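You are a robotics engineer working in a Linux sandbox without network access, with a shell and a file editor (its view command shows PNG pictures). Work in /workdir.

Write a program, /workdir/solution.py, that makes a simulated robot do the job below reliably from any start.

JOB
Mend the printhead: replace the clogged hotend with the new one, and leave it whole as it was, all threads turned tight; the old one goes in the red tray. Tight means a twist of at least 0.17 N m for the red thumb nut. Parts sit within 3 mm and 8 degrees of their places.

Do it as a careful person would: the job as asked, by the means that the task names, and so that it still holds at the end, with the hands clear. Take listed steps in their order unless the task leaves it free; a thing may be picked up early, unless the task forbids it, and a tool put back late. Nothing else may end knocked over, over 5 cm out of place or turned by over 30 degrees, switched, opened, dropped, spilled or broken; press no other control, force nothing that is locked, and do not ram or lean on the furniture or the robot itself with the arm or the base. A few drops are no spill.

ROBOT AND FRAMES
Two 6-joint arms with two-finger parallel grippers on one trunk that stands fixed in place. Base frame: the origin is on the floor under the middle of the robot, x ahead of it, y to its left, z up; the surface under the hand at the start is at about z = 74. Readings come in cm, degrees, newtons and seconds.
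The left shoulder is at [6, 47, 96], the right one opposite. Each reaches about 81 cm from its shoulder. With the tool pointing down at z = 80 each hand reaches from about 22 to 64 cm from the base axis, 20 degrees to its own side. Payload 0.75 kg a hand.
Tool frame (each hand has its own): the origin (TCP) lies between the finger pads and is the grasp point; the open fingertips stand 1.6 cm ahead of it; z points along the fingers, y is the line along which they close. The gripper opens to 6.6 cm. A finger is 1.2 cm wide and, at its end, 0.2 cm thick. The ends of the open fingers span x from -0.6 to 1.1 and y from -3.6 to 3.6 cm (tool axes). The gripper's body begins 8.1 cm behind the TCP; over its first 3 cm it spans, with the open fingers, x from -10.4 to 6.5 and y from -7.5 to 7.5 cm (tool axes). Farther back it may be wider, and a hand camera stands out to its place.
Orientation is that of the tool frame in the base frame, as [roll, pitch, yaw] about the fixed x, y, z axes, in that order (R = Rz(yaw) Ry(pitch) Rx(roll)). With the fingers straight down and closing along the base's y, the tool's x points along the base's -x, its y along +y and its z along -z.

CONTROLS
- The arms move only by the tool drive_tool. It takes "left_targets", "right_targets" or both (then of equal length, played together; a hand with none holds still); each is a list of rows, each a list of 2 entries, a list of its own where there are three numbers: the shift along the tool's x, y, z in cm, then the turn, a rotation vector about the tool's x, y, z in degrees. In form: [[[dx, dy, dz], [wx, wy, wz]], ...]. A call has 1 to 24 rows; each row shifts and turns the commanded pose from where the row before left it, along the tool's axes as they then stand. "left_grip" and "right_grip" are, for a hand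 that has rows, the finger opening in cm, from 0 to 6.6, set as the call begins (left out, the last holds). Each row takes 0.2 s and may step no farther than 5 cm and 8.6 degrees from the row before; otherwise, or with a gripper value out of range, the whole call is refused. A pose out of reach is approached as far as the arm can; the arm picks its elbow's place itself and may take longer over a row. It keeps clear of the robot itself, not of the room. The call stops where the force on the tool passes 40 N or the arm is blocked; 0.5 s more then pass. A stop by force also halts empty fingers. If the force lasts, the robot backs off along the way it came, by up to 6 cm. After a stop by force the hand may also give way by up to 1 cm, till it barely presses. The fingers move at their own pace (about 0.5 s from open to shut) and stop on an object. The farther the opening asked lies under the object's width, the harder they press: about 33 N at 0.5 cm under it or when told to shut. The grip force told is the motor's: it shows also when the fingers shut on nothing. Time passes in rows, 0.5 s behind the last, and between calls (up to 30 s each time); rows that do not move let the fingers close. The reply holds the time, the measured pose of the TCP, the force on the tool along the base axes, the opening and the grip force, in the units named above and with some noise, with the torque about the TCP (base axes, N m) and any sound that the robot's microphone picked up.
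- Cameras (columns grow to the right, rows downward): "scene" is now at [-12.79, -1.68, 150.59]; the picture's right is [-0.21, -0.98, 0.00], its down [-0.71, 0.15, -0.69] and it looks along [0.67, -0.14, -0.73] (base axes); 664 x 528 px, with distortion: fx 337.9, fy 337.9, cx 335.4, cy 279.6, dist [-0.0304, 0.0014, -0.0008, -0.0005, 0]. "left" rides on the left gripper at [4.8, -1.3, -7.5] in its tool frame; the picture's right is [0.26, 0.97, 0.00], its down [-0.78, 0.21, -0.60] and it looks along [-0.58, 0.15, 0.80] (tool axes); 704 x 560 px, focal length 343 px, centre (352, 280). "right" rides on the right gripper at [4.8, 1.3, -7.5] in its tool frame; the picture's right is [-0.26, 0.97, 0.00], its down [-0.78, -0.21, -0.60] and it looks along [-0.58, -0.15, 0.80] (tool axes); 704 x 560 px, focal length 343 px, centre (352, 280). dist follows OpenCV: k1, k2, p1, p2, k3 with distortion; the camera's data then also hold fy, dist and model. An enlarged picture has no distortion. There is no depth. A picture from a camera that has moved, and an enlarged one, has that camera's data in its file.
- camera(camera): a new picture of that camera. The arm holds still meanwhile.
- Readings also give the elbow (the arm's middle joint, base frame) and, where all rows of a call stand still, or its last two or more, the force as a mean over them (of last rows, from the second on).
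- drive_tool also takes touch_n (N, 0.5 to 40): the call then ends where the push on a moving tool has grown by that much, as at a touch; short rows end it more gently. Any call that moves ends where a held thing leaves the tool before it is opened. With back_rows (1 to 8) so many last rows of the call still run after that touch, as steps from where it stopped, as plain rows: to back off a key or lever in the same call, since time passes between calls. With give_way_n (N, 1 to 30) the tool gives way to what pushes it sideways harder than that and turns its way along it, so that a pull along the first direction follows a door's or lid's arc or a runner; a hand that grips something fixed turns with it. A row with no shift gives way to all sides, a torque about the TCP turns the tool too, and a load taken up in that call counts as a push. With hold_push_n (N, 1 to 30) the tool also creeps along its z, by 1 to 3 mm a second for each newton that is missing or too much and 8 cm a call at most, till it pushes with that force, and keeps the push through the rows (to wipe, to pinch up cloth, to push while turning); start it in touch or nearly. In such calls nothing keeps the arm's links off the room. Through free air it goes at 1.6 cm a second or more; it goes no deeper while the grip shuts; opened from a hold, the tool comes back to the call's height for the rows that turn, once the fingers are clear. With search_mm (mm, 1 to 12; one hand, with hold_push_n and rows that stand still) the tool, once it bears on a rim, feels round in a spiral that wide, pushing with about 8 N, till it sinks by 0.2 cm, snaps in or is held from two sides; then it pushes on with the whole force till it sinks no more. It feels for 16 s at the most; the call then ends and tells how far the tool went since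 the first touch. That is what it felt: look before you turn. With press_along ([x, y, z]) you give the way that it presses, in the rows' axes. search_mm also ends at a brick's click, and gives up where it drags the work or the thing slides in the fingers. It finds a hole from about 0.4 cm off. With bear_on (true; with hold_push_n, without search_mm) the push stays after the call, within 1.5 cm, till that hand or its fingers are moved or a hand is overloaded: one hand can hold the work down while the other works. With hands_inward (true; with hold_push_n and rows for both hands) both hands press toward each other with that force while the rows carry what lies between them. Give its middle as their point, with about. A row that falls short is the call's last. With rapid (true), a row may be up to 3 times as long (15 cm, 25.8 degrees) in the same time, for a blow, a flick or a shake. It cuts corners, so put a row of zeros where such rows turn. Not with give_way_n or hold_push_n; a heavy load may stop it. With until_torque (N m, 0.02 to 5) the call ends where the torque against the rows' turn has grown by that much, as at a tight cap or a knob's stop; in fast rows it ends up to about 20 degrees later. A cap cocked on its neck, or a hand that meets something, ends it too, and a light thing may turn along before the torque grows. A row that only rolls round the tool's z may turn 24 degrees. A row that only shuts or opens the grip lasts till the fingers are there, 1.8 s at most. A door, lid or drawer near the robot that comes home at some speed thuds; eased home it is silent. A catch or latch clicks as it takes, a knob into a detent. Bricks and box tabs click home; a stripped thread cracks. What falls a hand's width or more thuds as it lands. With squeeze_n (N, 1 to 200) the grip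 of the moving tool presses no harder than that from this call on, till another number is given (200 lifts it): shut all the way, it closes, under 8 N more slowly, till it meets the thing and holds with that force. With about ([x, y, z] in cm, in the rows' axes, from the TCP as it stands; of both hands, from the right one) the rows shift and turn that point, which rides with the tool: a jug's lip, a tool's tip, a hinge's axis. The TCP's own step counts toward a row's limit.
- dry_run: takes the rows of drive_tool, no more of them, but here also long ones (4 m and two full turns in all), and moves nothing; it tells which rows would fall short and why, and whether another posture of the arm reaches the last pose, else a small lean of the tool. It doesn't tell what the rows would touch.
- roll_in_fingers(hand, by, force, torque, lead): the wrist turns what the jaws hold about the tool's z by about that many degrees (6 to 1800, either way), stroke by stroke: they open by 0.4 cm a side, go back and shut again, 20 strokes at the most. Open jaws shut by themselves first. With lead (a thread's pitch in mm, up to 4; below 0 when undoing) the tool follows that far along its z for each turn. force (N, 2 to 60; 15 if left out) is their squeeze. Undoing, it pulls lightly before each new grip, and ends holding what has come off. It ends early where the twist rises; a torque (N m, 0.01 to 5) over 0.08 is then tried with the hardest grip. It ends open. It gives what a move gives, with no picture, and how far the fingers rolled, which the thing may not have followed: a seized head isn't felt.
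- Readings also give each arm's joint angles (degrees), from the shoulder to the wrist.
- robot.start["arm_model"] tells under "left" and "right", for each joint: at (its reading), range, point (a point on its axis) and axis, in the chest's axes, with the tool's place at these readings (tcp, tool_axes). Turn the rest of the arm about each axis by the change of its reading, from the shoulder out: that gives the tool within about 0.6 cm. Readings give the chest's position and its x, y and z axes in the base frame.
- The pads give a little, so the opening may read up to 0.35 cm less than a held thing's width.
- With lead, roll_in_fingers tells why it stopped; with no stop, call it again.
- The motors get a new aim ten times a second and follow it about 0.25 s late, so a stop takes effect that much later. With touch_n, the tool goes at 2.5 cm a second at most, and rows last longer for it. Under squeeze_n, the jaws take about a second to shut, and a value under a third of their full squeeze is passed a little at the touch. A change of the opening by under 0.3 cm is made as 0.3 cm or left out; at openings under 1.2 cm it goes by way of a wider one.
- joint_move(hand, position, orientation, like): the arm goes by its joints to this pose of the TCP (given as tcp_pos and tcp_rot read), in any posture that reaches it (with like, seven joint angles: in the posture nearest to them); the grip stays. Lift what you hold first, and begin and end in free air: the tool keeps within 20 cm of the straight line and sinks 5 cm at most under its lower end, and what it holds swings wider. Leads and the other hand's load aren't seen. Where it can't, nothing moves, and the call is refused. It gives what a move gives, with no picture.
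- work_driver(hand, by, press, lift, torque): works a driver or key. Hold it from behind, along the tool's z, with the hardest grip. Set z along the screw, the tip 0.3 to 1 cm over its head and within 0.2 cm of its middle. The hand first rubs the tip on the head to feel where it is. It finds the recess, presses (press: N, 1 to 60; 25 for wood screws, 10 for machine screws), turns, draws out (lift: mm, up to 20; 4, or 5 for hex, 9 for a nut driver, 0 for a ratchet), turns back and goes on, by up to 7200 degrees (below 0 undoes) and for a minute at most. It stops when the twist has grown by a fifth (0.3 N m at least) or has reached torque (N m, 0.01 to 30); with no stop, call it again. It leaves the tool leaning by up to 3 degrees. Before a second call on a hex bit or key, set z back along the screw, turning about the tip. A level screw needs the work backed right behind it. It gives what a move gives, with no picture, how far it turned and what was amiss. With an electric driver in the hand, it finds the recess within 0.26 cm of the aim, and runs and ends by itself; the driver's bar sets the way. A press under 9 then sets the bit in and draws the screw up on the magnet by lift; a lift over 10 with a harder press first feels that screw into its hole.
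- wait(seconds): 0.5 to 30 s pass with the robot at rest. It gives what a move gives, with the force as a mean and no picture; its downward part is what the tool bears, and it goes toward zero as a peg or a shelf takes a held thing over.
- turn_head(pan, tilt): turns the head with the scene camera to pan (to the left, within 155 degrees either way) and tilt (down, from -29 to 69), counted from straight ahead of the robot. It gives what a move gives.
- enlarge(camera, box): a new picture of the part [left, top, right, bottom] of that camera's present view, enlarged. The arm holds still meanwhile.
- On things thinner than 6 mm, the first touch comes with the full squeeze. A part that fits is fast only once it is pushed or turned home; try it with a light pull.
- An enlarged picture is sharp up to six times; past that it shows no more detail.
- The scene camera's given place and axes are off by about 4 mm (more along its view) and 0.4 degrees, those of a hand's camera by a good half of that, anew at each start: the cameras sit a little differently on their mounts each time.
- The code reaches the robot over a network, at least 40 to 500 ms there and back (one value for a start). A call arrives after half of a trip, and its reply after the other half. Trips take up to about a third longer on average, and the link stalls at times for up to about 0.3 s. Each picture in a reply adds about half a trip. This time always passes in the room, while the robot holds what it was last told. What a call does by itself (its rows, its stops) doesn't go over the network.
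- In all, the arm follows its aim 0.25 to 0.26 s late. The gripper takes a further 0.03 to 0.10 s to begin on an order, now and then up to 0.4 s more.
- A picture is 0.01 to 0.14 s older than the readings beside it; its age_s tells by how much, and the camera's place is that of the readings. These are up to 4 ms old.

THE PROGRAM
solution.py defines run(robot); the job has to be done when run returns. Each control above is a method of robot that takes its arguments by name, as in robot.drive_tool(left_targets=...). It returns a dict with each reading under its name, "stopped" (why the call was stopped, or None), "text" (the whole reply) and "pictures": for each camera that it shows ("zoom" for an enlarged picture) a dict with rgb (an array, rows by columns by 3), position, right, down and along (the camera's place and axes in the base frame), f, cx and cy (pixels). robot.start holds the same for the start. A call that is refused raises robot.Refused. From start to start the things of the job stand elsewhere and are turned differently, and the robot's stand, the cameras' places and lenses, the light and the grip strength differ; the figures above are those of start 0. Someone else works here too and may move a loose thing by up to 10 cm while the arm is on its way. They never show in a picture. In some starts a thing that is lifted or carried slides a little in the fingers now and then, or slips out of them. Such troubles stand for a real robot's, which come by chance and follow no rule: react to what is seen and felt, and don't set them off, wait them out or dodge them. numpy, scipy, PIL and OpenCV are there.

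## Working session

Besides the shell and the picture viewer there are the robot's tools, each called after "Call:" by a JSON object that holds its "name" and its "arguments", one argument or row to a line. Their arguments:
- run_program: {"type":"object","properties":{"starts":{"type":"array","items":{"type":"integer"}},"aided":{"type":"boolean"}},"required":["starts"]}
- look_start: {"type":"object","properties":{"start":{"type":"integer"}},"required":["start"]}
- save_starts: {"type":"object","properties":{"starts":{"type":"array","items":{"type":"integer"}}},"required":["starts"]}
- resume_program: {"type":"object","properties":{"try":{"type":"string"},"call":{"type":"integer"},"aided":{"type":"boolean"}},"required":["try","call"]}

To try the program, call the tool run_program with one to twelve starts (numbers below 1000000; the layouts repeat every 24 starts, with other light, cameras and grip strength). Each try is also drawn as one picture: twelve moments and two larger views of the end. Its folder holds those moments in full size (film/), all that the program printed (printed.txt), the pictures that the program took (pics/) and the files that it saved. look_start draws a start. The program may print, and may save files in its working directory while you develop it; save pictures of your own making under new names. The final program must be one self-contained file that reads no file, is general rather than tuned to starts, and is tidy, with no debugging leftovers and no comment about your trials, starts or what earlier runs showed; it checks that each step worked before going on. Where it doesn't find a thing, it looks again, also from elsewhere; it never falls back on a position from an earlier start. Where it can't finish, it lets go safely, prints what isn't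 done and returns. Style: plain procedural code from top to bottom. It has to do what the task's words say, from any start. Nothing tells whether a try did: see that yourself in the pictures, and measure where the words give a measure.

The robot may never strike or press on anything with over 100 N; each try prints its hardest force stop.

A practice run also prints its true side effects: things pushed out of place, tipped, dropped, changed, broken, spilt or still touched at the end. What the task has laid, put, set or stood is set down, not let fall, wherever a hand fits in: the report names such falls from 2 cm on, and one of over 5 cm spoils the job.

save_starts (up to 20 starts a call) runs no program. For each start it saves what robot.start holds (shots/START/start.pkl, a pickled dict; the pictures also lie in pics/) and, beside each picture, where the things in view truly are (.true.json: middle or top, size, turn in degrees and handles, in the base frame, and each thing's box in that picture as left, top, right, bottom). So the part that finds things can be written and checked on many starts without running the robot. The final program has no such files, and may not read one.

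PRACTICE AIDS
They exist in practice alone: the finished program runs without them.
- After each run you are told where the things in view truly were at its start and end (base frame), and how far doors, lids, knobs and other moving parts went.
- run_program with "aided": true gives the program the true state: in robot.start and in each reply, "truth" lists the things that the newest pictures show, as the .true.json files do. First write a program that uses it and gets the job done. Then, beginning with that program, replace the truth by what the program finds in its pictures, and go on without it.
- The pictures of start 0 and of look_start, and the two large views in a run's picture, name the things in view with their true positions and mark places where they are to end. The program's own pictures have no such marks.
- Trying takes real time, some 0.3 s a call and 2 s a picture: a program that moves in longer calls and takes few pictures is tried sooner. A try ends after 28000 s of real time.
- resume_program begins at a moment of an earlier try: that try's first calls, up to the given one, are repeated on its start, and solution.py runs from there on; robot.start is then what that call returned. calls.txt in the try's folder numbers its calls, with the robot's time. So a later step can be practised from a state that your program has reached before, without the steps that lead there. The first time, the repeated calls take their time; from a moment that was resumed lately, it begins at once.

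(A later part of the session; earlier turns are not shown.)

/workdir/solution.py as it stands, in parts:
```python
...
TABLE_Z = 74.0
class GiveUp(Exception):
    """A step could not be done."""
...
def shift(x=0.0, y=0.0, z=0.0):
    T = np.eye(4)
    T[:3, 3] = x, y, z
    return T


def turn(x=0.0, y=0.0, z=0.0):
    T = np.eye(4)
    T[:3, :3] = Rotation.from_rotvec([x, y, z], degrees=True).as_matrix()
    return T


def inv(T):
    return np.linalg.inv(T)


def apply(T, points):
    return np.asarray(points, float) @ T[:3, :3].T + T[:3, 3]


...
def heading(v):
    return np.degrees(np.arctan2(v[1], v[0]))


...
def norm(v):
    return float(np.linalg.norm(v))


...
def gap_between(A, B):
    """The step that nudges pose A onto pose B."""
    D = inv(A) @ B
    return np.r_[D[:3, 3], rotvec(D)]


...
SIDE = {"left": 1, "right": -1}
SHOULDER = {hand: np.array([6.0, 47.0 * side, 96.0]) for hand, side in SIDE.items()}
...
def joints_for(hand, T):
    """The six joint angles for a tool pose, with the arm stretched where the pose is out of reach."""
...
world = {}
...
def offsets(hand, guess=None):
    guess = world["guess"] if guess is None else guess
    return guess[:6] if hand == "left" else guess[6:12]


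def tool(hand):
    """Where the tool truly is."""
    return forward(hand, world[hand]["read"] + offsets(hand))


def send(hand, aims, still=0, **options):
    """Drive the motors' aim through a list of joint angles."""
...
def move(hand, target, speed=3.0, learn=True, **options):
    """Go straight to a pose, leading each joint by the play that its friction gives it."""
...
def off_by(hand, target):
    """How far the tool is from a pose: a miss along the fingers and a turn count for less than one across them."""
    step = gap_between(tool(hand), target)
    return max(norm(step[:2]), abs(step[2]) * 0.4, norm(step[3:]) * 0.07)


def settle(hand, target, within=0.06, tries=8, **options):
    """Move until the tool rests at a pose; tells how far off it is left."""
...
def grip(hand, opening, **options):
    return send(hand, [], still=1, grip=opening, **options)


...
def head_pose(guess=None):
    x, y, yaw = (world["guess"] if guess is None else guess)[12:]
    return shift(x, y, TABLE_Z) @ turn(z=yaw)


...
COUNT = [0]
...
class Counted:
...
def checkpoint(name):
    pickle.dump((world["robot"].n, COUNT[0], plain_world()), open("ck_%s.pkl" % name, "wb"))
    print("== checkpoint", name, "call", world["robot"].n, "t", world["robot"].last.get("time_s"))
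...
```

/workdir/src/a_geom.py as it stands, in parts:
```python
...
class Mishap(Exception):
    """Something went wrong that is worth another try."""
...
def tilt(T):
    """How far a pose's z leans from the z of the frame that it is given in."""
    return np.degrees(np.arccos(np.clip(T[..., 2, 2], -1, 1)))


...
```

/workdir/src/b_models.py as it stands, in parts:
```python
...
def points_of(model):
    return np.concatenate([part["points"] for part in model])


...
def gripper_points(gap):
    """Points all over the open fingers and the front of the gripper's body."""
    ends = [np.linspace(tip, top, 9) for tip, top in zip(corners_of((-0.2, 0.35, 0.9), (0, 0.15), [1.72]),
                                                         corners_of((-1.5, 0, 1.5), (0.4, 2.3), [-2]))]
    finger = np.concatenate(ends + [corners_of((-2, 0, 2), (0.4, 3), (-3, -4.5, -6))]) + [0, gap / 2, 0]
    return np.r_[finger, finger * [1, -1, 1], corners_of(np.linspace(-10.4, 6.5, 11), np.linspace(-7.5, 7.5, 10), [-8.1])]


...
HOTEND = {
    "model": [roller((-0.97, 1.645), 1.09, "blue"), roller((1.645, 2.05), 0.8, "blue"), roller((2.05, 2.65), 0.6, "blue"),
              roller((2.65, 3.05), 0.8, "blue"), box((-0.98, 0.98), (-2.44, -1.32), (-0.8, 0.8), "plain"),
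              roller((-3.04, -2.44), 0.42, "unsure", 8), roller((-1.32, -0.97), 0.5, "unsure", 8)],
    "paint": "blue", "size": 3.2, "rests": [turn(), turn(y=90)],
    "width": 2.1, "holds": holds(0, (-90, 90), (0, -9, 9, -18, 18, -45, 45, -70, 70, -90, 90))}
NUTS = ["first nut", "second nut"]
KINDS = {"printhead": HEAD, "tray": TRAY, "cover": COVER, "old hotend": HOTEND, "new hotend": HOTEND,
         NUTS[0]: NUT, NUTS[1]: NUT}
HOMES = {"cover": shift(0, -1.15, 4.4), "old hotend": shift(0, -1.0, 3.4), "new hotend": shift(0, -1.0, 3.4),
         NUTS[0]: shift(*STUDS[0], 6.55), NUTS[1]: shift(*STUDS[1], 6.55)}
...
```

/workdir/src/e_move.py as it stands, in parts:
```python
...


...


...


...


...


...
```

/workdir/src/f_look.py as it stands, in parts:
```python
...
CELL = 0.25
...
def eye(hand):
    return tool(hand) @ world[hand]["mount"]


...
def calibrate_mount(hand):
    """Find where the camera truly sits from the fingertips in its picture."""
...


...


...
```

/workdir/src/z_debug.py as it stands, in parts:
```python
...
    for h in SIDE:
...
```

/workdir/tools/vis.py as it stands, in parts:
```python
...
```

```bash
        world[hand].update(read=joints_for(hand, tool_reading(reply, hand)), gap=reply[hand + "_finger_gap"])
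    return reply


def offsets(hand, guess=None):
    guess = world["guess"] if guess is None else guess
    return guess[:6] if hand == "left" else guess[6:12]


def tool(hand):
    """Where the tool truly is."""
    return forward(hand, world[hand]["read"] + offsets(hand))


def head_pose(guess=None):
    x, y, yaw = (world["guess"] if guess is None else guess)[12:]
    return shift(x, y, TABLE_Z) @ turn(z=yaw)


def frame_of(holder):
    return np.eye(4) if holder == "table" else head_pose() if holder == "printhead" else tool(holder)


def place_of(name):
    return frame_of(things[name]["on"]) @ things[name]["pose"]


def note(name, T, on):
    """Remember where a part is, and whether the table, the printhead or a hand carries it."""
    things[name].update(on=on, pose=inv(frame_of(on)) @ T, lost=False)


def held_by(hand):
    return next((name for name in things if things[name]["on"] == hand), None)


def lose(name):
    if name != "printhead":
        note(name, place_of(name), "table")
    things[name]["lost"] = True


def send(hand, aims, still=0, **options):
    """Drive the motors' aim through a list of joint angles; tells whether a touch or a torque ended the move."""
    arm = world[hand]
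    poses = [forward(hand, q) for q in [arm["aim"]] + list(aims)]
    rows = [gap_between(A, B).reshape(2, 3).tolist() for A, B in zip(poses, poses[1:])] + [[[0, 0, 0], [0, 0, 0]]] * still
    if "grip" in options:
        options[hand + "_grip"] = float(options.pop("grip"))
    for first in range(0, len(rows), 24):
        reply = take_readings(world["robot"].drive_tool(**{hand + "_targets": rows[first:first + 24]}, **options))
        debug_reply(hand, reply, len(rows), options)  # dbg
        if reply["stopped"]:
            arm.update(aim=arm["read"] - arm["bias"], adrift=True)
            break
        arm["aim"] = joints_for(hand, poses[min(first + 24, len(aims))])
    name = held_by(hand)
    if name and arm["gap"] < KINDS[name]["width"] - 0.8:
        lose(name)
        raise Mishap(f"the {name} slipped out of the fingers")
    if reply["stopped"] and "touch_n" not in options and "until_torque" not in options:
        raise Mishap(f"the {hand} arm was stopped: {reply['stopped']}")
    return bool(reply["stopped"])


def line(hand, target, speed):
    """Joint angles (as they read) along the straight way to a pose."""
    start = tool(hand)
    q0, q1 = world[hand]["read"] + offsets(hand), joints_for(hand, target)
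    n = int(np.ceil(max(norm(target[:3, 3] - start[:3, 3]) / speed, np.abs(q1 - q0).max() / 7.0, 1e-3)))
    while True:
        poses = [start] + [moved_to(forward(hand, q0 + (q1 - q0) * t), start[:3, 3] * (1 - t) + target[:3, 3] * t)
                           for t in np.arange(1, n + 1) / n]
        if max(norm(gap_between(A, B)[3:]) for A, B in zip(poses, poses[1:])) < 7.5:
            return joints_for(hand, np.array(poses[1:])) - offsets(hand)
        n += 1


def move(hand, target, speed=3.0, free=True, **options):
    """Go straight to a pose, leading each joint by its play.  A move through free air shows how the joints sag."""
    arm = world[hand]
    before, far = arm["read"].copy(), norm(gap_between(tool(hand), target)[:3]) > 1
    path = line(hand, target, speed)
    aims, aim, last, way = [], arm["aim"], before, np.zeros(6)
    for q in path:
        go = np.abs(q - last) > LEAST_STEP
        way = np.where(go, np.sign(q - last), way)
        lead = way * PLAY - arm["bias"]
        if not aims and len(path) > 1:
            aims.append(np.where(go, before + lead, aim))
        aim, last = np.where(way != 0, q + lead, aim), np.where(go, q, last)
        aims.append(aim)
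    stopped = send(hand, aims, **options)
    miss = np.where(way != 0, arm["read"] - path[-1], 0)
    debug_move(hand, target, miss)  # dbg
    if free and not stopped and arm["adrift"]:
        arm.update(aim=arm["aim"] + miss, adrift=not far)
    elif free and not stopped:
        arm["bias"] = arm["bias"] + miss * (0.9 if far else 0.6)
    return stopped


def off_by(hand, target):
    """How far the tool is from a pose: a miss along the fingers and a turn count for less than one across them."""
    step = gap_between(tool(hand), target)
    return max(norm(step[:2]), abs(step[2]) * 0.4, norm(step[3:]) * 0.07)


def settle(hand, target, within=0.07, tries=7, **options):
    """Move until the tool rests at a pose."""
    for n in range(tries):
        if off_by(hand, target) < within * (1 + n / tries):
            break
        move(hand, target, **options)


def grip(hand, opening, **options):
    send(hand, [], still=1, grip=opening, **options)


def spin_to(hand, angle, pace=23.5, **options):
    """Roll the tool round its own axis till the wrist reads that angle."""
    aim, by = world[hand]["aim"], angle - world[hand]["read"][5]
    n = int(abs(by) / pace) + 1
    return send(hand, [aim + np.eye(6)[5] * by * k / n for k in range(1, n + 1)], **options)


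def with_spin(hand, T, angle):
    return forward(hand, np.r_[joints_for(hand, T)[:5], angle + offsets(hand)[5]])


def leaned_in(hand, T, pivot=None):
    """A pose, leaned toward the shoulder as far as is needed to reach it."""
    pivot = T[:3, 3] if pivot is None else pivot
    way = pivot - SHOULDER[hand]
    for angle in range(0, 46, 2):
        leaned = shift(*pivot) @ turn(*np.array([way[1], -way[0]]) * angle / norm(way[:2])) @ shift(*-pivot) @ T
        if (joints_for(hand, leaned) - offsets(hand))[2] > 33:
            break
    return leaned


def standing(*but):
    """The things whose place is known and that no hand holds."""
    return [name for name in things if not things[name]["lost"] and things[name]["on"] not in SIDE and name not in but
            and not (things[name]["on"] == "printhead" and things["printhead"]["lost"])]


def body_of(name):
    return apply(place_of(name), points_of(KINDS[name]["model"]))


def travel(hand, target):
    """Go to a pose up, across and down, high enough to clear what stands on the way."""
    start = tool(hand)
    if norm((target - start)[:2, 3]) > 1 or norm(gap_between(start, target)[3:]) > 10:
        way = np.linspace(start[:2, 3], target[:2, 3], 30)
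        tops = [body[:, 2].max() for body in map(body_of, standing())
                if np.linalg.norm(body[::3, None, :2] - way, axis=2).min() < 7.5]
        hanging = max(2.0, start[2, 3] - body_of(held_by(hand))[:, 2].min()) if held_by(hand) else 2.0
        clear = max(tops + [TABLE_Z + 3]) + hanging + 1.5
        if start[2, 3] < clear - 0.5:
            move(hand, leaned_in(hand, moved_to(start, [*start[:2, 3], clear])), speed=2)
        if target[2, 3] < clear - 0.5:
            move(hand, leaned_in(hand, moved_to(target, [*target[:2, 3], clear])))
    move(hand, leaned_in(hand, target))


def park(hand):
    """Bring a hand out of the other's way and out of the head camera's view."""
    target = shift(28, 42 * SIDE[hand], 102) @ STRAIGHT_DOWN
    if norm((target - tool(hand))[:3, 3]) > 6:
        if tool(hand)[2, 3] < TABLE_Z + 14:
            move(hand, leaned_in(hand, moved_to(tool(hand), [*tool(hand)[:2, 3], TABLE_Z + 15])), speed=2)
        move(hand, target, speed=4.5)


def use(hand):
    park("left" if hand == "right" else "right")

EOF
cat > src/f_look.py <<'EOF'

# ---------------------------------------------------------------- looking

CELL = 0.25
GRID = np.stack(np.meshgrid(np.arange(14, 70, CELL), np.arange(-42, 56, CELL), [TABLE_Z], indexing="ij"), -1)[:, :, 0]


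def eye(hand):
    return tool(hand) @ world[hand]["mount"]


def enlarged(camera, whole, points):
    """An enlarged picture round some points, which are given in the camera's frame."""
    size = np.array(whole["rgb"].shape[1::-1], float)
    pixels = np.clip(project(whole, points), 0, size)
    half = size / 2 * np.clip((np.ptp(pixels, axis=0) / size).max(), 1 / 5, 1)
    middle = np.clip((pixels.min(0) + pixels.max(0)) / 2, half, size - half)
    corners = [int(round(v)) for v in np.r_[middle - half, middle + half]]
    return prepare(world["robot"].enlarge(camera=camera, box=corners)["pictures"]["zoom"])


def look(hand, points, margin):
    """A picture by a hand's camera of some points and a margin round them."""
    points = np.concatenate([points + step for step in corners_of(*[(-margin, margin)] * 2, [0])])
    pic = enlarged(hand, world[hand]["lens"], apply(inv(eye(hand)), points))
    world[hand]["read"] = joints_for(hand, pic["pose"] @ inv(MOUNT[hand]))
    pic.update(hand=hand)
    debug_picture(pic)  # dbg
    return pic


def overview(pan, tilt_down):
    """A picture of the table by the head camera, with the arms out of the way."""
    for hand in SIDE:
        park(hand)
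    world["robot"].turn_head(pan=pan, tilt=tilt_down)
    whole = world["robot"].camera(camera="scene")["pictures"]["scene"]
    pic = enlarged("scene", whole, apply(inv(camera_pose(whole)), corners_of((20, 68), (-38, 55), [TABLE_Z])))
    pic.update(hand=None)
    debug_picture(pic)  # dbg
    return pic


def seen_from(pic):
    return eye(pic["hand"]) if pic["hand"] else pic["pose"]


def on_printhead():
    return [name for name in things if things[name]["on"] == "printhead" and name != "printhead"]


def model_of(name):
    """A thing's model; the printhead's includes the parts that sit on it."""
    mounted = on_printhead() if name == "printhead" else []
    return KINDS[name]["model"] + [solid(apply(things[other]["pose"], part["points"]), part["paint"])
                                   for other in mounted for part in KINDS[other]["model"]]


def all_but(pic, name):
    """The models and poses in the camera of all else that a picture may show."""
    hand = pic["hand"]
    names = standing(name, *(on_printhead() if name == "printhead" else []))
    names += [held_by(hand)] if hand and held_by(hand) not in (None, name) else []
    scene = [(KINDS[other]["model"], inv(seen_from(pic)) @ place_of(other)) for other in names]
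    return scene + ([(finger_model(world[hand]["gap"]), inv(world[hand]["mount"]))] if hand else [])


def calibrate_mount(hand):
    """Find where the camera truly sits from the fingertips in its picture."""
    pic = look(hand, apply(tool(hand), corners_of((-1.5, 2), (-4.5, 4.5), (-1, 2.5))), 0)
    T, share, _ = fit(pic, finger_model(world[hand]["gap"]), inv(MOUNT[hand]), [0.25] * 6, reach=0.7)
    log("mount", hand, gap_between(inv(MOUNT[hand]), T), share)  # dbg
    if share > 0.7:
        world[hand]["mount"] = inv(T)
    return share > 0.7


def head_in_camera(hand, guess):
    return inv(forward(hand, world[hand]["read"] + offsets(hand, guess)) @ world[hand]["mount"]) @ head_pose(guess)


def doubt_head():
    """Forget how well the printhead's place was known."""
    world["doubt"][12:] = world["doubt"][:, 12:] = 0
    world["doubt"][12:, 12:] = np.diag(HEAD_DOUBT)


def learn_from_head(hand, T, information):
    """Kalman update of the joints' offsets and the printhead's place from its pose T in a hand's camera."""
    noise = inv(information + np.eye(6) * 1e-3) + np.diag(np.square([0.005] * 3 + [0.04] * 3))
    drift = np.diag(np.square([0.03, 0.05, 0.05, 0.08, 0.08, 0.08] * 2 + [0.03, 0.03, 0.1]))
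    new = guess = world["guess"]
    for n in range(3):
        expected = head_in_camera(hand, new)
        slopes = np.stack([gap_between(expected, head_in_camera(hand, new + step)) * 100 for step in np.eye(15) / 100], 1)
        miss = gap_between(expected, T) + slopes @ (new - guess)
        if n == 0 and miss @ inv(slopes @ (world["doubt"] + drift) @ slopes.T + noise) @ miss > 60:
            log("head jumped", miss)  # dbg
            doubt_head()
        doubt = world["doubt"] + drift
        gain = doubt @ slopes.T @ inv(slopes @ doubt @ slopes.T + noise)
        new = guess + gain @ miss
    world.update(guess=new, doubt=(np.eye(15) - gain @ slopes) @ doubt)


def fit_thing(pic, name, T, reach):
    """Fit a thing from a pose T in the camera; the printhead is finally fitted without its loose parts."""
    others = all_but(pic, name)
    if name != "printhead":
        spread = [0.5, 0.5, 0.5, 6, 12, 6] if KINDS[name] is HOTEND else [0.5, 0.5, 0.5, 5, 5, 5]
        return fit(pic, KINDS[name]["model"], T, spread, others, reach, creases=KINDS[name] is HOTEND)
    spread = [2, 2, 2, 6, 6, 6]
    T = fit(pic, model_of(name), T, spread, others, reach)[0]
    mounted = [(KINDS[other]["model"], T @ things[other]["pose"]) for other in on_printhead()]
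    return fit(pic, HEAD["model"], T, spread, others + mounted, 0.15)


def measure(pic, name, reach=0.5):
    """Refine a thing's place from a picture of a hand's camera; tells whether it was there."""
    expected = inv(seen_from(pic)) @ place_of(name)
    T, share, information = fit_thing(pic, name, expected, reach)
    if share < 0.7:
        T, share, information = max((T, share, information), fit_thing(pic, name, expected, reach * 3), key=lambda f: f[1])
    debug_measure(pic, name, expected, T, share)  # dbg
    if share < 0.5:
        return False
    if name == "printhead":
        learn_from_head(pic["hand"], T, information)
    else:
        note(name, seen_from(pic) @ T, things[name]["on"])
    return True


def resting(name, R, x, y, height=TABLE_Z):
    """The pose of a thing that lies at x, y on a level surface, turned by R."""
    return shift(x, y, height - apply(R, points_of(KINDS[name]["model"]))[:, 2].min()) @ R


def pixel_grid(low, high, counts):
    return np.stack(np.meshgrid(*map(np.linspace, low, high, counts)), -1)


def unexplained(pic, scene):
    """A picture's paints without those of the known things."""
    size = np.array(pic["rgb"].shape[1::-1])
    pixels = pixel_grid((0, 0), size - 1, size // 4)
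    depth, paint, _ = (v.reshape(pixels.shape[:2]) for v in cast(scene, rays(pic, pixels.reshape(-1, 2))))
    known = np.dstack([paint == k for k in range(len(HUES))]).astype(np.uint8)
    slack = int(0.8 * pic["f"] / (seen_from(pic)[2, 3] - TABLE_Z) / 4) + 1
    return pic["paint"] * (1 - cv2.resize(cv2.dilate(known, np.ones((3, 3)), iterations=slack), size.tolist()))


def patches_of(pic, paint, size):
    """The places on the table with most of a paint within a thing's size."""
    points = GRID + [0, 0, 1.8]
    seen = apply(inv(seen_from(pic)), points)
    pixels = project(pic, seen)
    flat = sample(paint, pixels) * in_picture(pic, pixels) * (seen[..., 2] > 1)
    dense = cv2.GaussianBlur(flat, (0, 0), size / 2 / CELL)
    window = 2 * int(size / CELL) + 1
    peaks = (dense == cv2.dilate(dense, np.ones((window, window)))) & (dense > 0.08)
    return points[peaks][np.argsort(-dense[peaks])][:6]


def match_paints(pic, paints, model, T, colour, size, others):
    """Slide a model (pose T on the table) onto the paints round it; returns how well they overlap and the pose."""
    camera = seen_from(pic)
    middle = apply(inv(camera), T[:3, 3])
    half = 1.4 * size * pic["f"] / middle[2]
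    pixels = pixel_grid(project(pic, middle) - half, project(pic, middle) + half, (36, 36))
    seen = (sample(paints, pixels) * in_picture(pic, pixels)[..., None]).reshape(-1, len(HUES))
    ways, inside = rays(pic, pixels.reshape(-1, 2)), in_picture(pic, pixels).ravel()
    for n in range(2):
        _, paint, owner = cast([(model, inv(camera) @ T)] + others, ways)
        drawn = (paint[:, None] == np.arange(len(HUES))) & ((owner == 0) & inside)[:, None]
        if min(drawn[:, colour].sum(), seen[:, colour].sum()) < 5:
            return 0.0, T
        if n == 0:
            there, here = (camera[:3, :3] @ np.average(ways, 0, w[:, colour]) for w in (seen, drawn))
            T = shift(*(there / there[2] - here / here[2]) * (TABLE_Z + 1.8 - camera[2, 3])) @ T
    return np.minimum(drawn, seen).sum() / np.maximum(drawn, seen).sum(), T


def search(pic, name, near=None):
    """Look for a thing all over the table in a picture, lying any way up; tells whether it was found."""
    kind, model, others, camera = KINDS[name], model_of(name), all_but(pic, name), seen_from(pic)
    colour, paints = PAINTS.index(kind["paint"]), unexplained(pic, others)
    fingers = others[-1:] if pic["hand"] else []
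    guesses = [match_paints(pic, paints, model, resting(name, turn(z=yaw) @ rest, *spot[:2]), colour, kind["size"], fingers)
               for spot in patches_of(pic, paints[..., colour], kind["size"]) if near is None or norm(spot[:2] - near) < 25
               for rest in kind["rests"] for yaw in range(0, 360, 20)]
    best, place = 0.0, None
    for overlap, T in sorted(guesses, key=lambda guess: -guess[0])[:6]:
        T, share, _ = fit(pic, model, inv(camera) @ T, [1, 1, 0.4, 3, 3, 12], others, 0.8, creases=kind is HOTEND)
        overlap = match_paints(pic, paints, model, camera @ T, colour, kind["size"], fingers)[0]
        log("  guess", name, (camera @ T)[:3, 3], heading((camera @ T)[:3, 0]), tilt(camera @ T), overlap, share)  # dbg
        if overlap > 0.45 and share > 0.45 and overlap * share > best:
            best, place = overlap * share, camera @ T
    if place is None:
        return False
    if name == "printhead":
        world["guess"][12:] = *place[:2, 3], heading(place[:3, 0])
        doubt_head()
        things[name]["lost"] = False
    else:
        note(name, place, "table")
    return True


def view_from(hand, point, swing, distance=21):
    """Aim a hand's camera at a point, from its shoulder's side but swung round by some angle."""
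    use(hand)
    R = turn(z=heading(point - SHOULDER[hand]) + swing) @ STRAIGHT_DOWN @ turn(y=10)
    travel(hand, leaned_in(hand, moved_to(R, point - apply(R @ MOUNT[hand], [0, 0, distance])), point))


def find(name):
    """Look for a thing whose place is not known: by the head camera, then from above by the hands' cameras."""
    last = place_of(name)[:2, 3] if norm(place_of(name)[:2, 3]) else None
    if search(overview(5, 52), name, last):
        return
    spots = [(x, y) for x in (34, 48) for y in (30, 10, -15)]
    for x, y in spots if last is None else [last] + sorted(spots, key=lambda spot: norm(spot - last))[:3]:
        hand, point = "left" if y > 0 else "right", np.array([x, y, TABLE_Z + 2])
        for swing in (0, 80, -80):
            view_from(hand, point, swing, 27)
            if search(look(hand, point[None], 14), name):
                return
    if not search(overview(-10, 58), name):
        raise GiveUp(f"the {name} is nowhere to be seen")


def see(hand, *names):
    """Measure some things in one picture, searching round about for any that is not where it was."""
    bodies = [body_of(name)[8 if name == "printhead" else 0:] for name in names]
    pic = look(hand, np.concatenate(bodies), 0.9)
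    for name in names:
        if measure(pic, name):
            continue
        if things[name]["on"] == hand:
            raise Mishap(f"the {name} is not seen in the fingers")
        last = place_of(name)[:3, 3]
        lose(name)
        search(look(hand, last[None], 14), name, last[:2])
        raise Mishap(f"the {name} is not where it was")


def calibrate(hand):
    """Learn an arm's errors from three views of the printhead."""
    for swing in (0, 55, -55):
        view_from(hand, apply(head_pose(), [0, 0, 4]), swing)
        pic = look(hand, body_of("printhead"), 2)
        if not measure(pic, "printhead", 1.5):
            lose("printhead")
            raise Mishap("the printhead is not where it was")


def map_table(pic):
    """Mark where something unknown stands on the table, and where the table ends."""
    seen = apply(inv(pic["pose"]), GRID)
    shade = np.log(sample(pic["smooth"], project(pic, seen)) ** 2 + 0.03)
    edges = np.abs(cv2.GaussianBlur(shade, (0, 0), 0.8) - cv2.GaussianBlur(shade, (0, 0), 1.6)).max(2) > 0.016
    known = cast(all_but(pic, None), (seen / seen[..., 2:]).reshape(-1, 3))[2].reshape(edges.shape) >= 0
    edges &= cv2.dilate(known.astype(np.uint8), np.ones((3, 3)), iterations=int(1.5 / CELL)) == 0
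    _, labels, stats, _ = cv2.connectedComponentsWithStats(cv2.dilate(edges.astype(np.uint8), np.ones((3, 3))))
    clutter = edges & (stats[:, 2:4].max(1) * CELL > 4)[labels]
    across = np.median(shade[:, np.abs(GRID[0, :, 1]) < 25].mean(2), axis=1)
    in_front = GRID[:-4, 0, 0] < head_pose()[0, 3] - 4
    step = np.abs(across[4:] - across[:-4]) * in_front
    clutter[:np.flatnonzero(step > step.max() / 2)[-1] + 2] = True
    world["clutter"] = clutter | ~in_picture(pic, project(pic, seen))


def cells_of(points):
    return np.round((points[..., :2] - GRID[0, 0, :2]) / CELL).astype(np.int32)


def room(*but):
    """For each cell of the table, how far it lies from the nearest thing or edge."""
    taken = world["clutter"].astype(np.uint8)
    for name in standing(*but):
        cv2.fillConvexPoly(taken, cv2.convexHull(cells_of(body_of(name))[:, ::-1].copy()), 1)
    return cv2.distanceTransform(1 - taken, cv2.DIST_L2, 5) * CELL

EOF
cat > src/z_debug.py <<'EOF'


import pickle, base64, zlib, time, traceback
np.set_printoptions(precision=2, suppress=True, linewidth=220)
COUNT = [0]
LOG = []
def log(*a):
    if not LOG: LOG.append(open("log.txt", "a"))
    r = world.get("robot")
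    print("%4d %6.1f" % (getattr(r, "n", 0), getattr(r, "last", {}).get("time_s", 0)), *[("%.2f" % v if isinstance(v, (float, np.floating)) else v) for v in a], file=LOG[0], flush=True)
def plain_world():
    w = {k: v for k, v in world.items() if k != "robot"}
    for h in SIDE:
        w[h] = dict(w[h], lens={k: (v.shape if k == "rgb" else v) for k, v in w[h]["lens"].items() if k in ("rgb", "f", "cx", "cy")})
    return w
def set_world(w, t):
    world.update(w); things.clear(); things.update(t)
    for h in SIDE:
        if isinstance(world[h]["lens"]["rgb"], tuple): world[h]["lens"]["rgb"] = np.zeros(world[h]["lens"]["rgb"], np.uint8)
def debug_picture(pic):
    COUNT[0] += 1
    keep = {k: v for k, v in pic.items() if k not in ("smooth", "paint", "pose", "dist", "rgb")}
    keep["png"] = cv2.imencode(".jpg", pic["rgb"], [cv2.IMWRITE_JPEG_QUALITY, 97, cv2.IMWRITE_JPEG_SAMPLING_FACTOR, cv2.IMWRITE_JPEG_SAMPLING_FACTOR_444])[1]
    w = plain_world(); w.pop("clutter", None)
    pickle.dump({"pic": keep, "world": w, "things": things, "truth": world["robot"].last.get("truth")}, open("p%03d.pkl" % COUNT[0], "wb"))
    log("[p%03d]" % COUNT[0])
def debug_reply(hand, r, n, options):
    extra = ' | '.join(l for l in r['text'].split('\n') if l and not l.startswith(('left_', 'right_', 'chest', 'head pan', 'time_s')))
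    log(" ", hand[0], n, options or "", "pos", tool(hand)[:3, 3], "spin %.0f" % world[hand]["read"][5], "F", r[hand + "_contact_force"], "Tz", r[hand + "_torque"][2], "gap", r[hand + "_finger_gap"], r["stopped"] or "", extra[:300])
def debug_move(hand, target, miss):
    log("     off", gap_between(target, tool(hand)), "adrift" if world[hand]["adrift"] else "")
def debug_measure(pic, name, expected, T, share):
    P = seen_from(pic) @ T
    log("   measure", name, things[name]["on"], share, "innov", gap_between(expected, T), ("home", gap_between(head_pose() @ HOMES[name], P).round(2).tolist()) if name in HOMES and norm(gap_between(head_pose() @ HOMES[name], P)[:3]) < 6 else P[:3, 3])
class Counted:
    def __init__(self, robot, n=0):
        self.robot, self.n, self.start, self.Refused, self.last = robot, n, robot.start, robot.Refused, robot.start
    def __getattr__(self, name):
        def call(**k):
            self.n += 1
            r = getattr(self.robot, name)(**k)
            self.last = dict(self.last, **r)
            return r
        return call
def checkpoint(name):
    pickle.dump((world["robot"].n, COUNT[0], plain_world(), things), open("ck_%s.pkl" % name.replace(" ", "_"), "wb"))
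    log("== checkpoint", name, "cpu %.0f" % time.process_time())
def restore(robot):
    n, COUNT[0], w, t = pickle.loads(zlib.decompress(base64.b64decode(SAVED)))
    set_world(dict(w, robot=Counted(robot, n)), t)
EOF
cat > tools/vis.py <<'EOF'
import sys,pickle,numpy as np,cv2,glob
for f in sorted(glob.glob('/workdir/src/[a-z]_*.py')): exec(compile(open(f).read(),f,'exec'))
def log(*a): print(*[("%.2f" % v if isinstance(v, (float, np.floating)) else v) for v in a])
def load(n,setw=True):
    d=pickle.load(open(n if n.endswith('.pkl') else glob.glob('/workdir/runs/'+n+'.pkl')[0],'rb'))
    p=dict(d['pic'])
    if 'png' in p: p['rgb']=cv2.imdecode(p.pop('png'),1)
    if 'hand' not in p: p['hand']=d['hand'] if d['hand'] in SIDE else None
    if setw:
        w=d['world']
        for h in SIDE: w[h].setdefault('lens',dict(rgb=(560,704,3),f=342.9,cx=352,cy=280))
        set_world(w,d.get('things',{}))
    return d,prepare(p)
def draw(pic,items,out=None,sc=1,gamma=0.8,creases=False):
    im=((pic['rgb'][:,:,::-1]/255.)**gamma*255).astype(np.uint8).copy()
    if sc!=1: im=cv2.resize(im,None,fx=sc,fy=sc,interpolation=cv2.INTER_CUBIC)
    for model,T,others in items:
        P,n,i,o=outline(pic,model,T,others,4,creases or model is HOTEND['model'])
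        if not len(P): continue
        u=project(pic,apply(T,P)); off,cl=find_edges(pic,u,n,i,o,4)
        for a,b,c in zip(u,off,cl):
            cv2.circle(im,tuple(np.round((a+0.5)*sc*16-8).astype(int)),14,(0,255,0) if abs(b)<1.5 and c>0.12 else (255,255,0) if c>0.12 else (255,0,255),-1,cv2.LINE_AA,4)
    if out: cv2.imwrite(out,im)
    return im
def draw_things(pic,names=None,**k):
    names=names or [n for n in things if not things[n]['lost']]
    it=[]
    for n in names:
        T=inv(seen_from(pic))@place_of(n); o=all_but(pic,n)
        if n=='printhead': o=o+[(KINDS[m]['model'],T@things[m]['pose']) for m in on_printhead()]
        it.append((KINDS[n]['model'],T,o))
    return draw(pic,it,**k)
def wire(pic,model,T,im=None,col=(0,255,0)):
    if im is None: im=((pic['rgb'][:,:,::-1]/255.)**0.7*255).astype(np.uint8).copy()
    eye=np.r_[inv(T)[:3,3],1]
    for p in model:
        e=p['edges']; fr=np.c_[e[:,6:10]@eye>0,e[:,10:14]@eye>0]; e=e[fr.any(1) if len(e)<=18 else fr[:,0]!=fr[:,1]]
        for x in e:
            X=apply(T,x[:6].reshape(2,3))
            if (X[:,2]>0.5).all():
                u=project(pic,X); cv2.line(im,tuple((u[0]*16).astype(int)),tuple((u[1]*16).astype(int)),col,1,cv2.LINE_AA,4)
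    return im
def grid(ims,cols,out='/workdir/view/a.png',sc=1):
    h=max(i.shape[0] for i in ims);w=max(i.shape[1] for i in ims)
    W=np.zeros((h*((len(ims)+cols-1)//cols),w*cols,3),np.uint8)
    for k,i in enumerate(ims): W[h*(k//cols):h*(k//cols)+i.shape[0],w*(k%cols):w*(k%cols)+i.shape[1]]=i
    if sc!=1: W=cv2.resize(W,None,fx=sc,fy=sc,interpolation=cv2.INTER_AREA)
    cv2.imwrite(out,W)
def truth_of(s):
    import json
    t=json.load(open('/workdir/shots/%d/pics/000_scene.true.json'%(s%24)))
    return t['things'] if isinstance(t,dict) else t
def fresh():
    things.clear()
    for name in KINDS: things[name]={"on":"printhead","pose":HOMES.get(name,np.eye(4)),"lost":False}
    for name in ("tray","new hotend"): things[name]["on"]="table"
    for name in ("printhead","tray","new hotend"): things[name].update(pose=np.eye(4),lost=True)
EOF
cat > tools/s1.py <<'EOF'
exec(open('/workdir/tools/vis.py').read())
import time
verbose=len(sys.argv)>1
if not verbose: log=lambda *a:None
ims=[]
for s in [int(a) for a in sys.argv[1:]] or (0,2,5,8,9,11,12,13,15,20,22,23):
    d,pic=load('013_start%d/p002'%s); fresh(); t0=time.time(); out=''
    for n,tn in (('printhead','printhead'),('tray','red tray'),('new hotend','new hotend')):
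        ok=search(pic,n); t=[t for t in truth_of(s) if t['name']==tn and 'centre' in t][0]
        P=place_of(n); out+=' | %s %s %s %.0f t%.0f'%(n[:4],ok,P[:2,3]-t['centre'][:2],wrap(heading(P[:3,0])-t['yaw']),tilt(P))
    print(s,out,'%.1fs'%(time.time()-t0))
    map_table(pic); r=room()
    im=sample(pic['rgb'],project(pic,apply(inv(pic['pose']),GRID)))[:,:,::-1].copy()
    im[r==0]=im[r==0]//2+np.array([0,0,127],np.uint8); im[r>4.3]=im[r>4.3]//2+np.array([0,100,0],np.uint8); im[r>6]=im[r>6]//2+np.array([0,127,0],np.uint8)
    for h in SIDE: im[np.abs(np.linalg.norm(GRID[...,:2]-SHOULDER[h][:2],axis=2)-57.5)<0.15]=(255,0,0)
    ims.append(im[::-1,::-1])
grid(ims,3)
EOF
python3 tools/s1.py
```

```text
0  | prin True [ 0.32 -0.7 ] -0 t0 | tray True [ 0.22 -0.8 ] -0 t3 | new  True [ 0.8  -0.31] 2 t0 0.7s
2  | prin True [ 0.75 -0.29] 0 t0 | tray True [ 0.85 -0.37] 179 t3 | new  True [0.98 0.21] 0 t0 0.6s
5  | prin True [-0.17 -0.25] -2 t0 | tray True [-0.5   0.01] -2 t3 | new  True [ 0.45 -0.02] -3 t0 0.6s
8  | prin True [0.37 0.78] -1 t0 | tray True [0.18 0.68] 1 t3 | new  True [0.91 1.12] -6 t0 0.6s
9  | prin True [-0.17 -0.61] 1 t0 | tray True [-0.2  -0.35] -1 t3 | new  True [ 0.34 -0.56] -5 t0 0.5s
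11  | prin True [0.04 0.23] 1 t0 | tray True [0.15 0.45] 1 t3 | new  True [0.62 0.49] 1 t0 0.7s
12  | prin True [ 0.27 -0.09] -1 t0 | tray True [0.32 0.23] 1 t3 | new  True [0.7  0.18] 9 t0 0.6s
13  | prin True [-0.52  0.11] -0 t0 | tray True [-0.49  0.35] -180 t3 | new  True [-0.18  0.35] 88 t90 0.7s
15  | prin True [0.15 1.21] 0 t0 | tray True [0.31 1.36] 179 t4 | new  True [0.47 1.33] -0 t0 0.6s
20  | prin True [0.12 0.12] -0 t0 | tray True [0.24 0.14] 179 t2 | new  True [0.79 0.44] 9 t0 0.5s
22  | prin True [-0.1  0.1] -0 t0 | tray True [-0.06  0.15] -1 t4 | new  True [0.27 0.24] -1 t0 0.6s
23  | prin True [-0.87  0.31] -0 t0 | tray True [-0.93  0.3 ] 178 t2 | new  True [-0.56  0.4 ] -2 t0 0.7s
```

View /workdir/view/a.png

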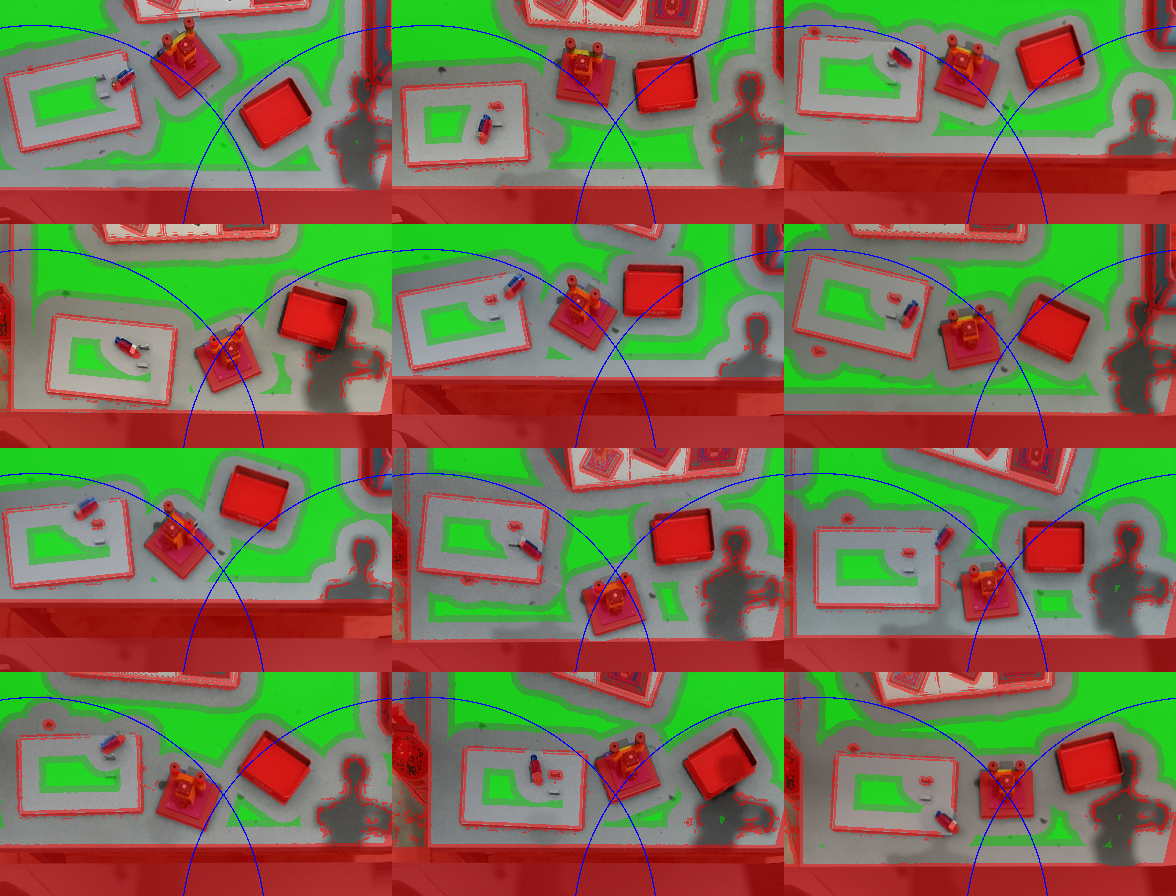

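```bash
cd /workdir && python3 - <<'EOF'
s=open('src/f_look.py').read()
a=s.index('    across = np.median(shade'); b=s.index('    world["clutter"] =')
s=s[:a]+'''    across = cv2.dilate(edges.astype(np.uint8), np.ones((7, 3)))[:, np.abs(GRID[0, :, 1]) < 30].mean(1)
    clutter[:np.flatnonzero((across > 0.6) & (GRID[:, 0, 0] < head_pose()[0, 3])).max(initial=3) - 3] = True
'''+s[b:]
open('src/f_look.py','w').write(s)
EOF
cat > src/g_carry.py <<'EOF'

# ---------------------------------------------------------------- choosing holds and places

SQUEEZE = 22
GRIPPER_CORNERS = gripper_points(3.2)[ConvexHull(gripper_points(3.2)).vertices]


def opening_for(name):
    return KINDS[name]["width"] + 1.0


def strain(hand, poses, most_lean=58, slack=0):
    """How awkward each of some tool poses is; infinite where the arm cannot work so."""
    _, shoulder, elbow, roll, pitch, spin = (joints_for(hand, poses) - offsets(hand)).T
    lean = 180 - tilt(poses)
    lowest = (poses[:, 2, :3] @ GRIPPER_CORNERS.T).min(1) + poses[:, 2, 3]
    fine = ((shoulder < 66 + slack) & (elbow > 42 - 2 * slack) & (abs(roll) < 100) & (abs(pitch - 68) < 52 + slack)
            & (abs(spin) < 168 + 2 * slack) & (lean < most_lean + 3 * slack) & (lowest > TABLE_Z + 0.1 - 0.2 * slack))
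    return np.where(fine, (lean / 12) ** 2 + np.maximum(52 - elbow, 0) / 10 + (spin / 150) ** 2, np.inf)


def hits(T, name, *but):
    """Whether the gripper, opened for a part, would meet anything at pose T."""
    points = apply(T, gripper_points(opening_for(name)))
    for other in standing(*but):
        local = apply(inv(place_of(other)), points)
        if any(((local @ part["planes"][:, :3].T + part["planes"][:, 3]).max(1) < 0.2).any()
               for part in KINDS[other]["model"]):
            return True
    return False


def table_places(name, rests=(np.eye(4),)):
    """Poses at which a part can be laid on the table, and what speaks against each."""
    free, spots = room(name)[::8, ::8], GRID[::8, ::8, :2]
    need = max(KINDS[name]["size"] + 1.6, 4.3)
    reach = np.min([np.linalg.norm(spots - shoulder[:2], axis=2) for shoulder in SHOULDER.values()], axis=0)
    costs = np.linalg.norm(spots - place_of(name)[:2, 3], axis=2) / 10 + np.maximum(need + 1 - free, 0) * 1.5
    usable = (free > need - 1) & (reach < 61) & (reach > 28)
    if not usable.any():
        raise GiveUp(f"there is no room for the {name}")
    best = np.argsort(costs[usable])[:80]
    lying = [resting(name, turn(z=yaw) @ rest, 0, 0) for rest in rests for yaw in range(0, 360, 30)]
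    return (np.array([shift(*spot) @ T for spot in spots[usable][best] for T in lying]),
            np.repeat(costs[usable][best], len(lying)))


def tray_places(name):
    """Poses at which the old hotend lies well inside the tray."""
    tray = place_of("tray")
    level = shift(*tray[:2, 3]) @ turn(z=heading(tray[:3, 0]))
    poses = [resting(name, turn(z=yaw) @ turn(y=roll), x, y, TABLE_Z + 0.4)
             for x in (-2.5, 0, 2.5) for y in (-1.2, 0, 1.2) for yaw in range(0, 360, 15) for roll in (0, 90, 180, 270)]
    poses = np.array([T for T in poses if (np.abs(apply(T, points_of(HOTEND["model"]))[:, :2]) < [5.2, 3.7]).all()])
    return level @ poses, np.linalg.norm(poses[:, :2, 3], axis=1) / 5


def home_places(name):
    """Poses at which a part is in its place on the printhead."""
    turns = ([turn(z=yaw) for yaw in range(0, 360, 30)] if name in NUTS
             else [turn()] if name == "cover" else [turn(), turn(y=180)])
    return head_pose() @ HOMES[name] @ np.array(turns), np.zeros(len(turns))


def best_hold(name, goals, costs, most_lean=58):
    """The hand and hold that suit a part both where it lies and at one of its goals, or None."""
    here, choices, options = place_of(name), KINDS[name]["holds"], []
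    lowered = shift(z=TABLE_Z - body_of(name)[:, 2].min()) if things[name]["on"] == "table" else np.eye(4)
    for hand in SIDE:
        first = np.maximum(strain(hand, here @ choices), strain(hand, lowered @ here @ choices))
        for k in np.flatnonzero(np.isfinite(first)):
            total = first[k] + costs + strain(hand, goals @ choices[k], most_lean)
            options.append((total.min(), hand, k, total.argmin()))
    for cost, hand, k, j in sorted(options):
        if cost < np.inf and not hits(here @ choices[k], name) and not hits(goals[j] @ choices[k], name, name):
            log("hold", name, hand, k, cost, "lean", 180 - tilt(here @ choices[k]), 180 - tilt(goals[j] @ choices[k]), goals[j][:3, 3])  # dbg
            return hand, choices[k]
    return None


def onward_costs(name, stops, goals, costs, most_lean):
    """What it costs to take a part from each of some stops to one of its goals."""
    best = np.full(len(stops), np.inf)
    for hand in SIDE:
        for hold in KINDS[name]["holds"]:
            upright = tilt(goals @ hold) > 180 - most_lean
            last = (costs[upright] + strain(hand, goals[upright] @ hold)).min() if upright.any() else np.inf
            if last < np.inf:
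                best = np.minimum(best, last + strain(hand, stops @ hold))
    return best


def best_goal(hand, name, goals, costs):
    """The goal that suits the way in which a hand holds a part."""
    tools = goals @ inv(things[name]["pose"])
    total = costs + strain(hand, tools, slack=3)
    for j in np.argsort(total)[:min(np.isfinite(total).sum(), 100)]:
        if not hits(tools[j], name):
            return goals[j]
    raise Mishap(f"the {name} cannot be put in place as it is held")


# ---------------------------------------------------------------- carrying

def with_printhead(name):
    return ("printhead", name) if things[name]["on"] == "printhead" else (name,)


def rise(hand, by, speed=1.0):
    move(hand, leaned_in(hand, shift(z=by) @ tool(hand)), speed=speed)


def close_on(hand, name):
    grip(hand, 0, squeeze_n=SQUEEZE)
    if abs(world[hand]["gap"] - KINDS[name]["width"]) > 0.45:
        raise Mishap(f"the fingers missed the {name}")


def reach_for(hand, name, hold):
    """Bring the open fingers round a part, looking at it twice on the way."""
    use(hand)
    planned = place_of(name)
    travel(hand, shift(z=7) @ planned @ hold)
    if things[name]["on"] == "table":
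        last = planned[:3, 3]
        if not search(look(hand, last[None], 7), name, last[:2]):
            lose(name)
            raise Mishap(f"the {name} is not where it was")
        hold = same_hold(name, planned, hold)
    else:
        see(hand, "printhead", name)
    move(hand, shift(z=3) @ place_of(name) @ hold, grip=opening_for(name))
    settle(hand, shift(z=3) @ place_of(name) @ hold, within=0.2)
    see(hand, *with_printhead(name))
    settle(hand, place_of(name) @ hold, within=0.08, speed=0.7)


def same_hold(name, planned, hold):
    """After a new search, the hold that is nearest to the one that was planned."""
    choices = place_of(name) @ KINDS[name]["holds"]
    steps = np.array([gap_between(planned @ hold, T) for T in choices])
    k = np.argmin(np.linalg.norm(steps[:, 3:], axis=1))
    if norm(steps[k, :3]) > 2.5 or norm(steps[k, 3:]) > 20:
        raise Mishap(f"the {name} has moved")
    return KINDS[name]["holds"][k]


def pick_up(hand, name, hold):
    reach_for(hand, name, hold)
    close_on(hand, name)
    note(name, place_of(name), hand)
    start = tool(hand)
    for height in (1.0, 3.2):
        move(hand, shift(z=height) @ start, speed=0.5)
    see(hand, name)


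def let_go(hand, name, on):
    """Ease off the push, open the fingers and draw them up."""
    send(hand, [world[hand]["read"] - world[hand]["bias"]])
    note(name, place_of(name), on)
    grip(hand, opening_for(name))
    rise(hand, 3.5)


def set_down(hand, name, goals, costs):
    """Lay a held part on the table or in the tray."""
    goal = best_goal(hand, name, goals, costs)
    travel(hand, shift(z=3.2) @ goal @ inv(things[name]["pose"]))
    see(hand, name)
    target = goal @ inv(things[name]["pose"])
    settle(hand, shift(z=1.4) @ target, within=0.25)
    move(hand, shift(z=-0.45) @ target, speed=0.4, free=False)
    log("set down at", (tool(hand) - target)[:3, 3])  # dbg
    if tool(hand)[2, 3] > target[2, 3] + 1.2:
        cv2.circle(world["clutter"].view(np.uint8), cells_of(goal[:3, 3])[::-1].tolist(), int(5 / CELL), 1, -1)
        raise Mishap(f"something lies under the {name}")
    let_go(hand, name, "table")
    see(hand, name)


def fetch(name, places, most_lean=58):
    """Pick a part up with a hold that suits one of its places, first passing or turning it on the table if need be."""
    for _ in range(4):
        goals, costs = places(name)
        choice = best_hold(name, goals, costs, most_lean)
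        if choice:
            pick_up(choice[0], name, choice[1])
            return choice[0]
        stops, prices = table_places(name, KINDS[name]["rests"])
        for hop in range(3):
            goals, costs = stops, prices + onward_costs(name, stops, goals, costs, 58 if hop else most_lean)
            choice = best_hold(name, goals, costs)
            if choice:
                break
        else:
            break
        pick_up(choice[0], name, choice[1])
        set_down(choice[0], name, goals, costs)
    raise GiveUp(f"no hand can take the {name} to its place")


def miss_of(name):
    """The step from a part's place on the printhead to where it is, without turns that make no difference."""
    step = min((gap_between(goal, place_of(name)) for goal in home_places(name)[0]), key=lambda step: norm(step[3:]))
    off = apply(inv(head_pose() @ HOMES[name]), place_of(name)[:3, 3])
    return np.r_[off, step[3:5], 0 if name in NUTS else step[5]]


def line_up(hand, name, target_for, height):
    """Hold a part at some height over its place, and correct by sight till it is right above it."""
    for _ in range(3):
        settle(hand, shift(z=height) @ target_for(), speed=1.0)
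        see(hand, "printhead", name)
        if off_by(hand, shift(z=height) @ target_for()) < 0.1:
            break


def mount(name):
    """Put the new hotend or the cover in its place."""
    hand = fetch(name, home_places)
    goal = inv(head_pose()) @ best_goal(hand, name, *home_places(name))

    def target():
        return head_pose() @ goal @ inv(things[name]["pose"])

    travel(hand, shift(z=5.5) @ target())
    see(hand, "printhead", name)
    checkpoint("over " + name)  # dbg
    for _ in range(4):
        line_up(hand, name, target, 2.0)
        move(hand, shift(z=0.8) @ target(), speed=0.3, free=False)
        move(hand, shift(z=-0.4) @ target(), speed=0.3, free=False)
        see(hand, "printhead", name)
        if norm(miss_of(name)[:3]) < 0.3:
            break
        rise(hand, 1.5, speed=0.5)
    else:
        raise Mishap(f"the {name} does not go into its place")
    let_go(hand, name, "printhead")
    see(hand, "printhead", name)
    if norm(miss_of(name)[:3]) > 0.24 or norm(miss_of(name)[3:]) > 6:
        raise Mishap(f"the {name} does not sit right")


def lay_aside(name):
    set_down(fetch(name, table_places), name, *table_places(name))


def scrap(name):
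    hand = fetch(name, tray_places)
    travel(hand, shift(z=7) @ best_goal(hand, name, *tray_places(name)) @ inv(things[name]["pose"]))
    see(hand, "tray", name)
    set_down(hand, name, *tray_places(name))

EOF
cat > tools/build.sh <<'EOF'
#!/bin/bash
# build.sh EXPFILE|- [RUN CHECKPOINT]
cd /workdir; E=$1; [ "$E" = - ] && E=/dev/null; cat src/[a-z]_*.py $E > solution.py
if [ -n "$2" ]; then python3 -c "
import base64,zlib,pickle,glob
f=glob.glob('runs/$2*/ck_$3.pkl')[0]; b=open(f,'rb').read(); print(f,'call',pickle.loads(b)[0])
open('solution.py','a').write('\nSAVED=%r\n'%base64.b64encode(zlib.compress(b)))"; fi
python3 -m py_compile solution.py; python3 -m pyflakes solution.py 2>/dev/null | head
EOF
cat > exp/e11.py <<'EOF'

def run(robot):
    n, COUNT[0], w = pickle.loads(zlib.decompress(base64.b64decode(SAVED)))
    set_world(dict(w, robot=Counted(robot, n)), {})
    for h in SIDE: world[h]["adrift"] = False
    for name in KINDS: things[name] = {"on": "table", "pose": np.eye(4), "lost": False}
    things["printhead"]["on"] = "printhead"
    things["tray"]["lost"] = things["new hotend"]["lost"] = True
    for name, x, y, yaw in (("cover", 47, 15, -70), (NUTS[0], 31, 17.1, 0), (NUTS[1], 37.1, 16.1, 0), ("old hotend", 31, -7.3, -70)):
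        note(name, resting(name, turn(z=yaw), x, y), "table")
    try:
        pic = overview(5, 52)
        for name in ("tray", "new hotend"): log(name, search(pic, name), place_of(name)[:3, 3])
        map_table(pic)
        calibrate_mount("right"); calibrate("right")
        checkpoint("cal")
        scrap("old hotend")
        checkpoint("scrapped")
        mount("new hotend")
        checkpoint("hotend_in")
        mount("cover")
        checkpoint("cover_on")
    except Exception:
        log(traceback.format_exc()); print(traceback.format_exc())
EOF
python3 tools/s1.py >/dev/null; tools/build.sh exp/e11.py 012 seen_new; sed -n 1,3p runs/012_start1/calls.txt; grep -n "checkpoint" runs/012_start1/printed.txt
```

```text
runs/012_start1/ck_seen_new.pkl call 235
1 3.1 s drive_tool
2 3.3 s enlarge
3 6.2 s drive_tool
4:== checkpoint cover_off call 174 t 278.0
14:== checkpoint at_hotend call 195 t 326.3
28:== checkpoint hotend_up call 204 t 336.0
32:== checkpoint hotend_off call 214 t 349.4
39:[p053] [p054] [p055] [p056] == checkpoint seen_new call 235 t 402.8
```

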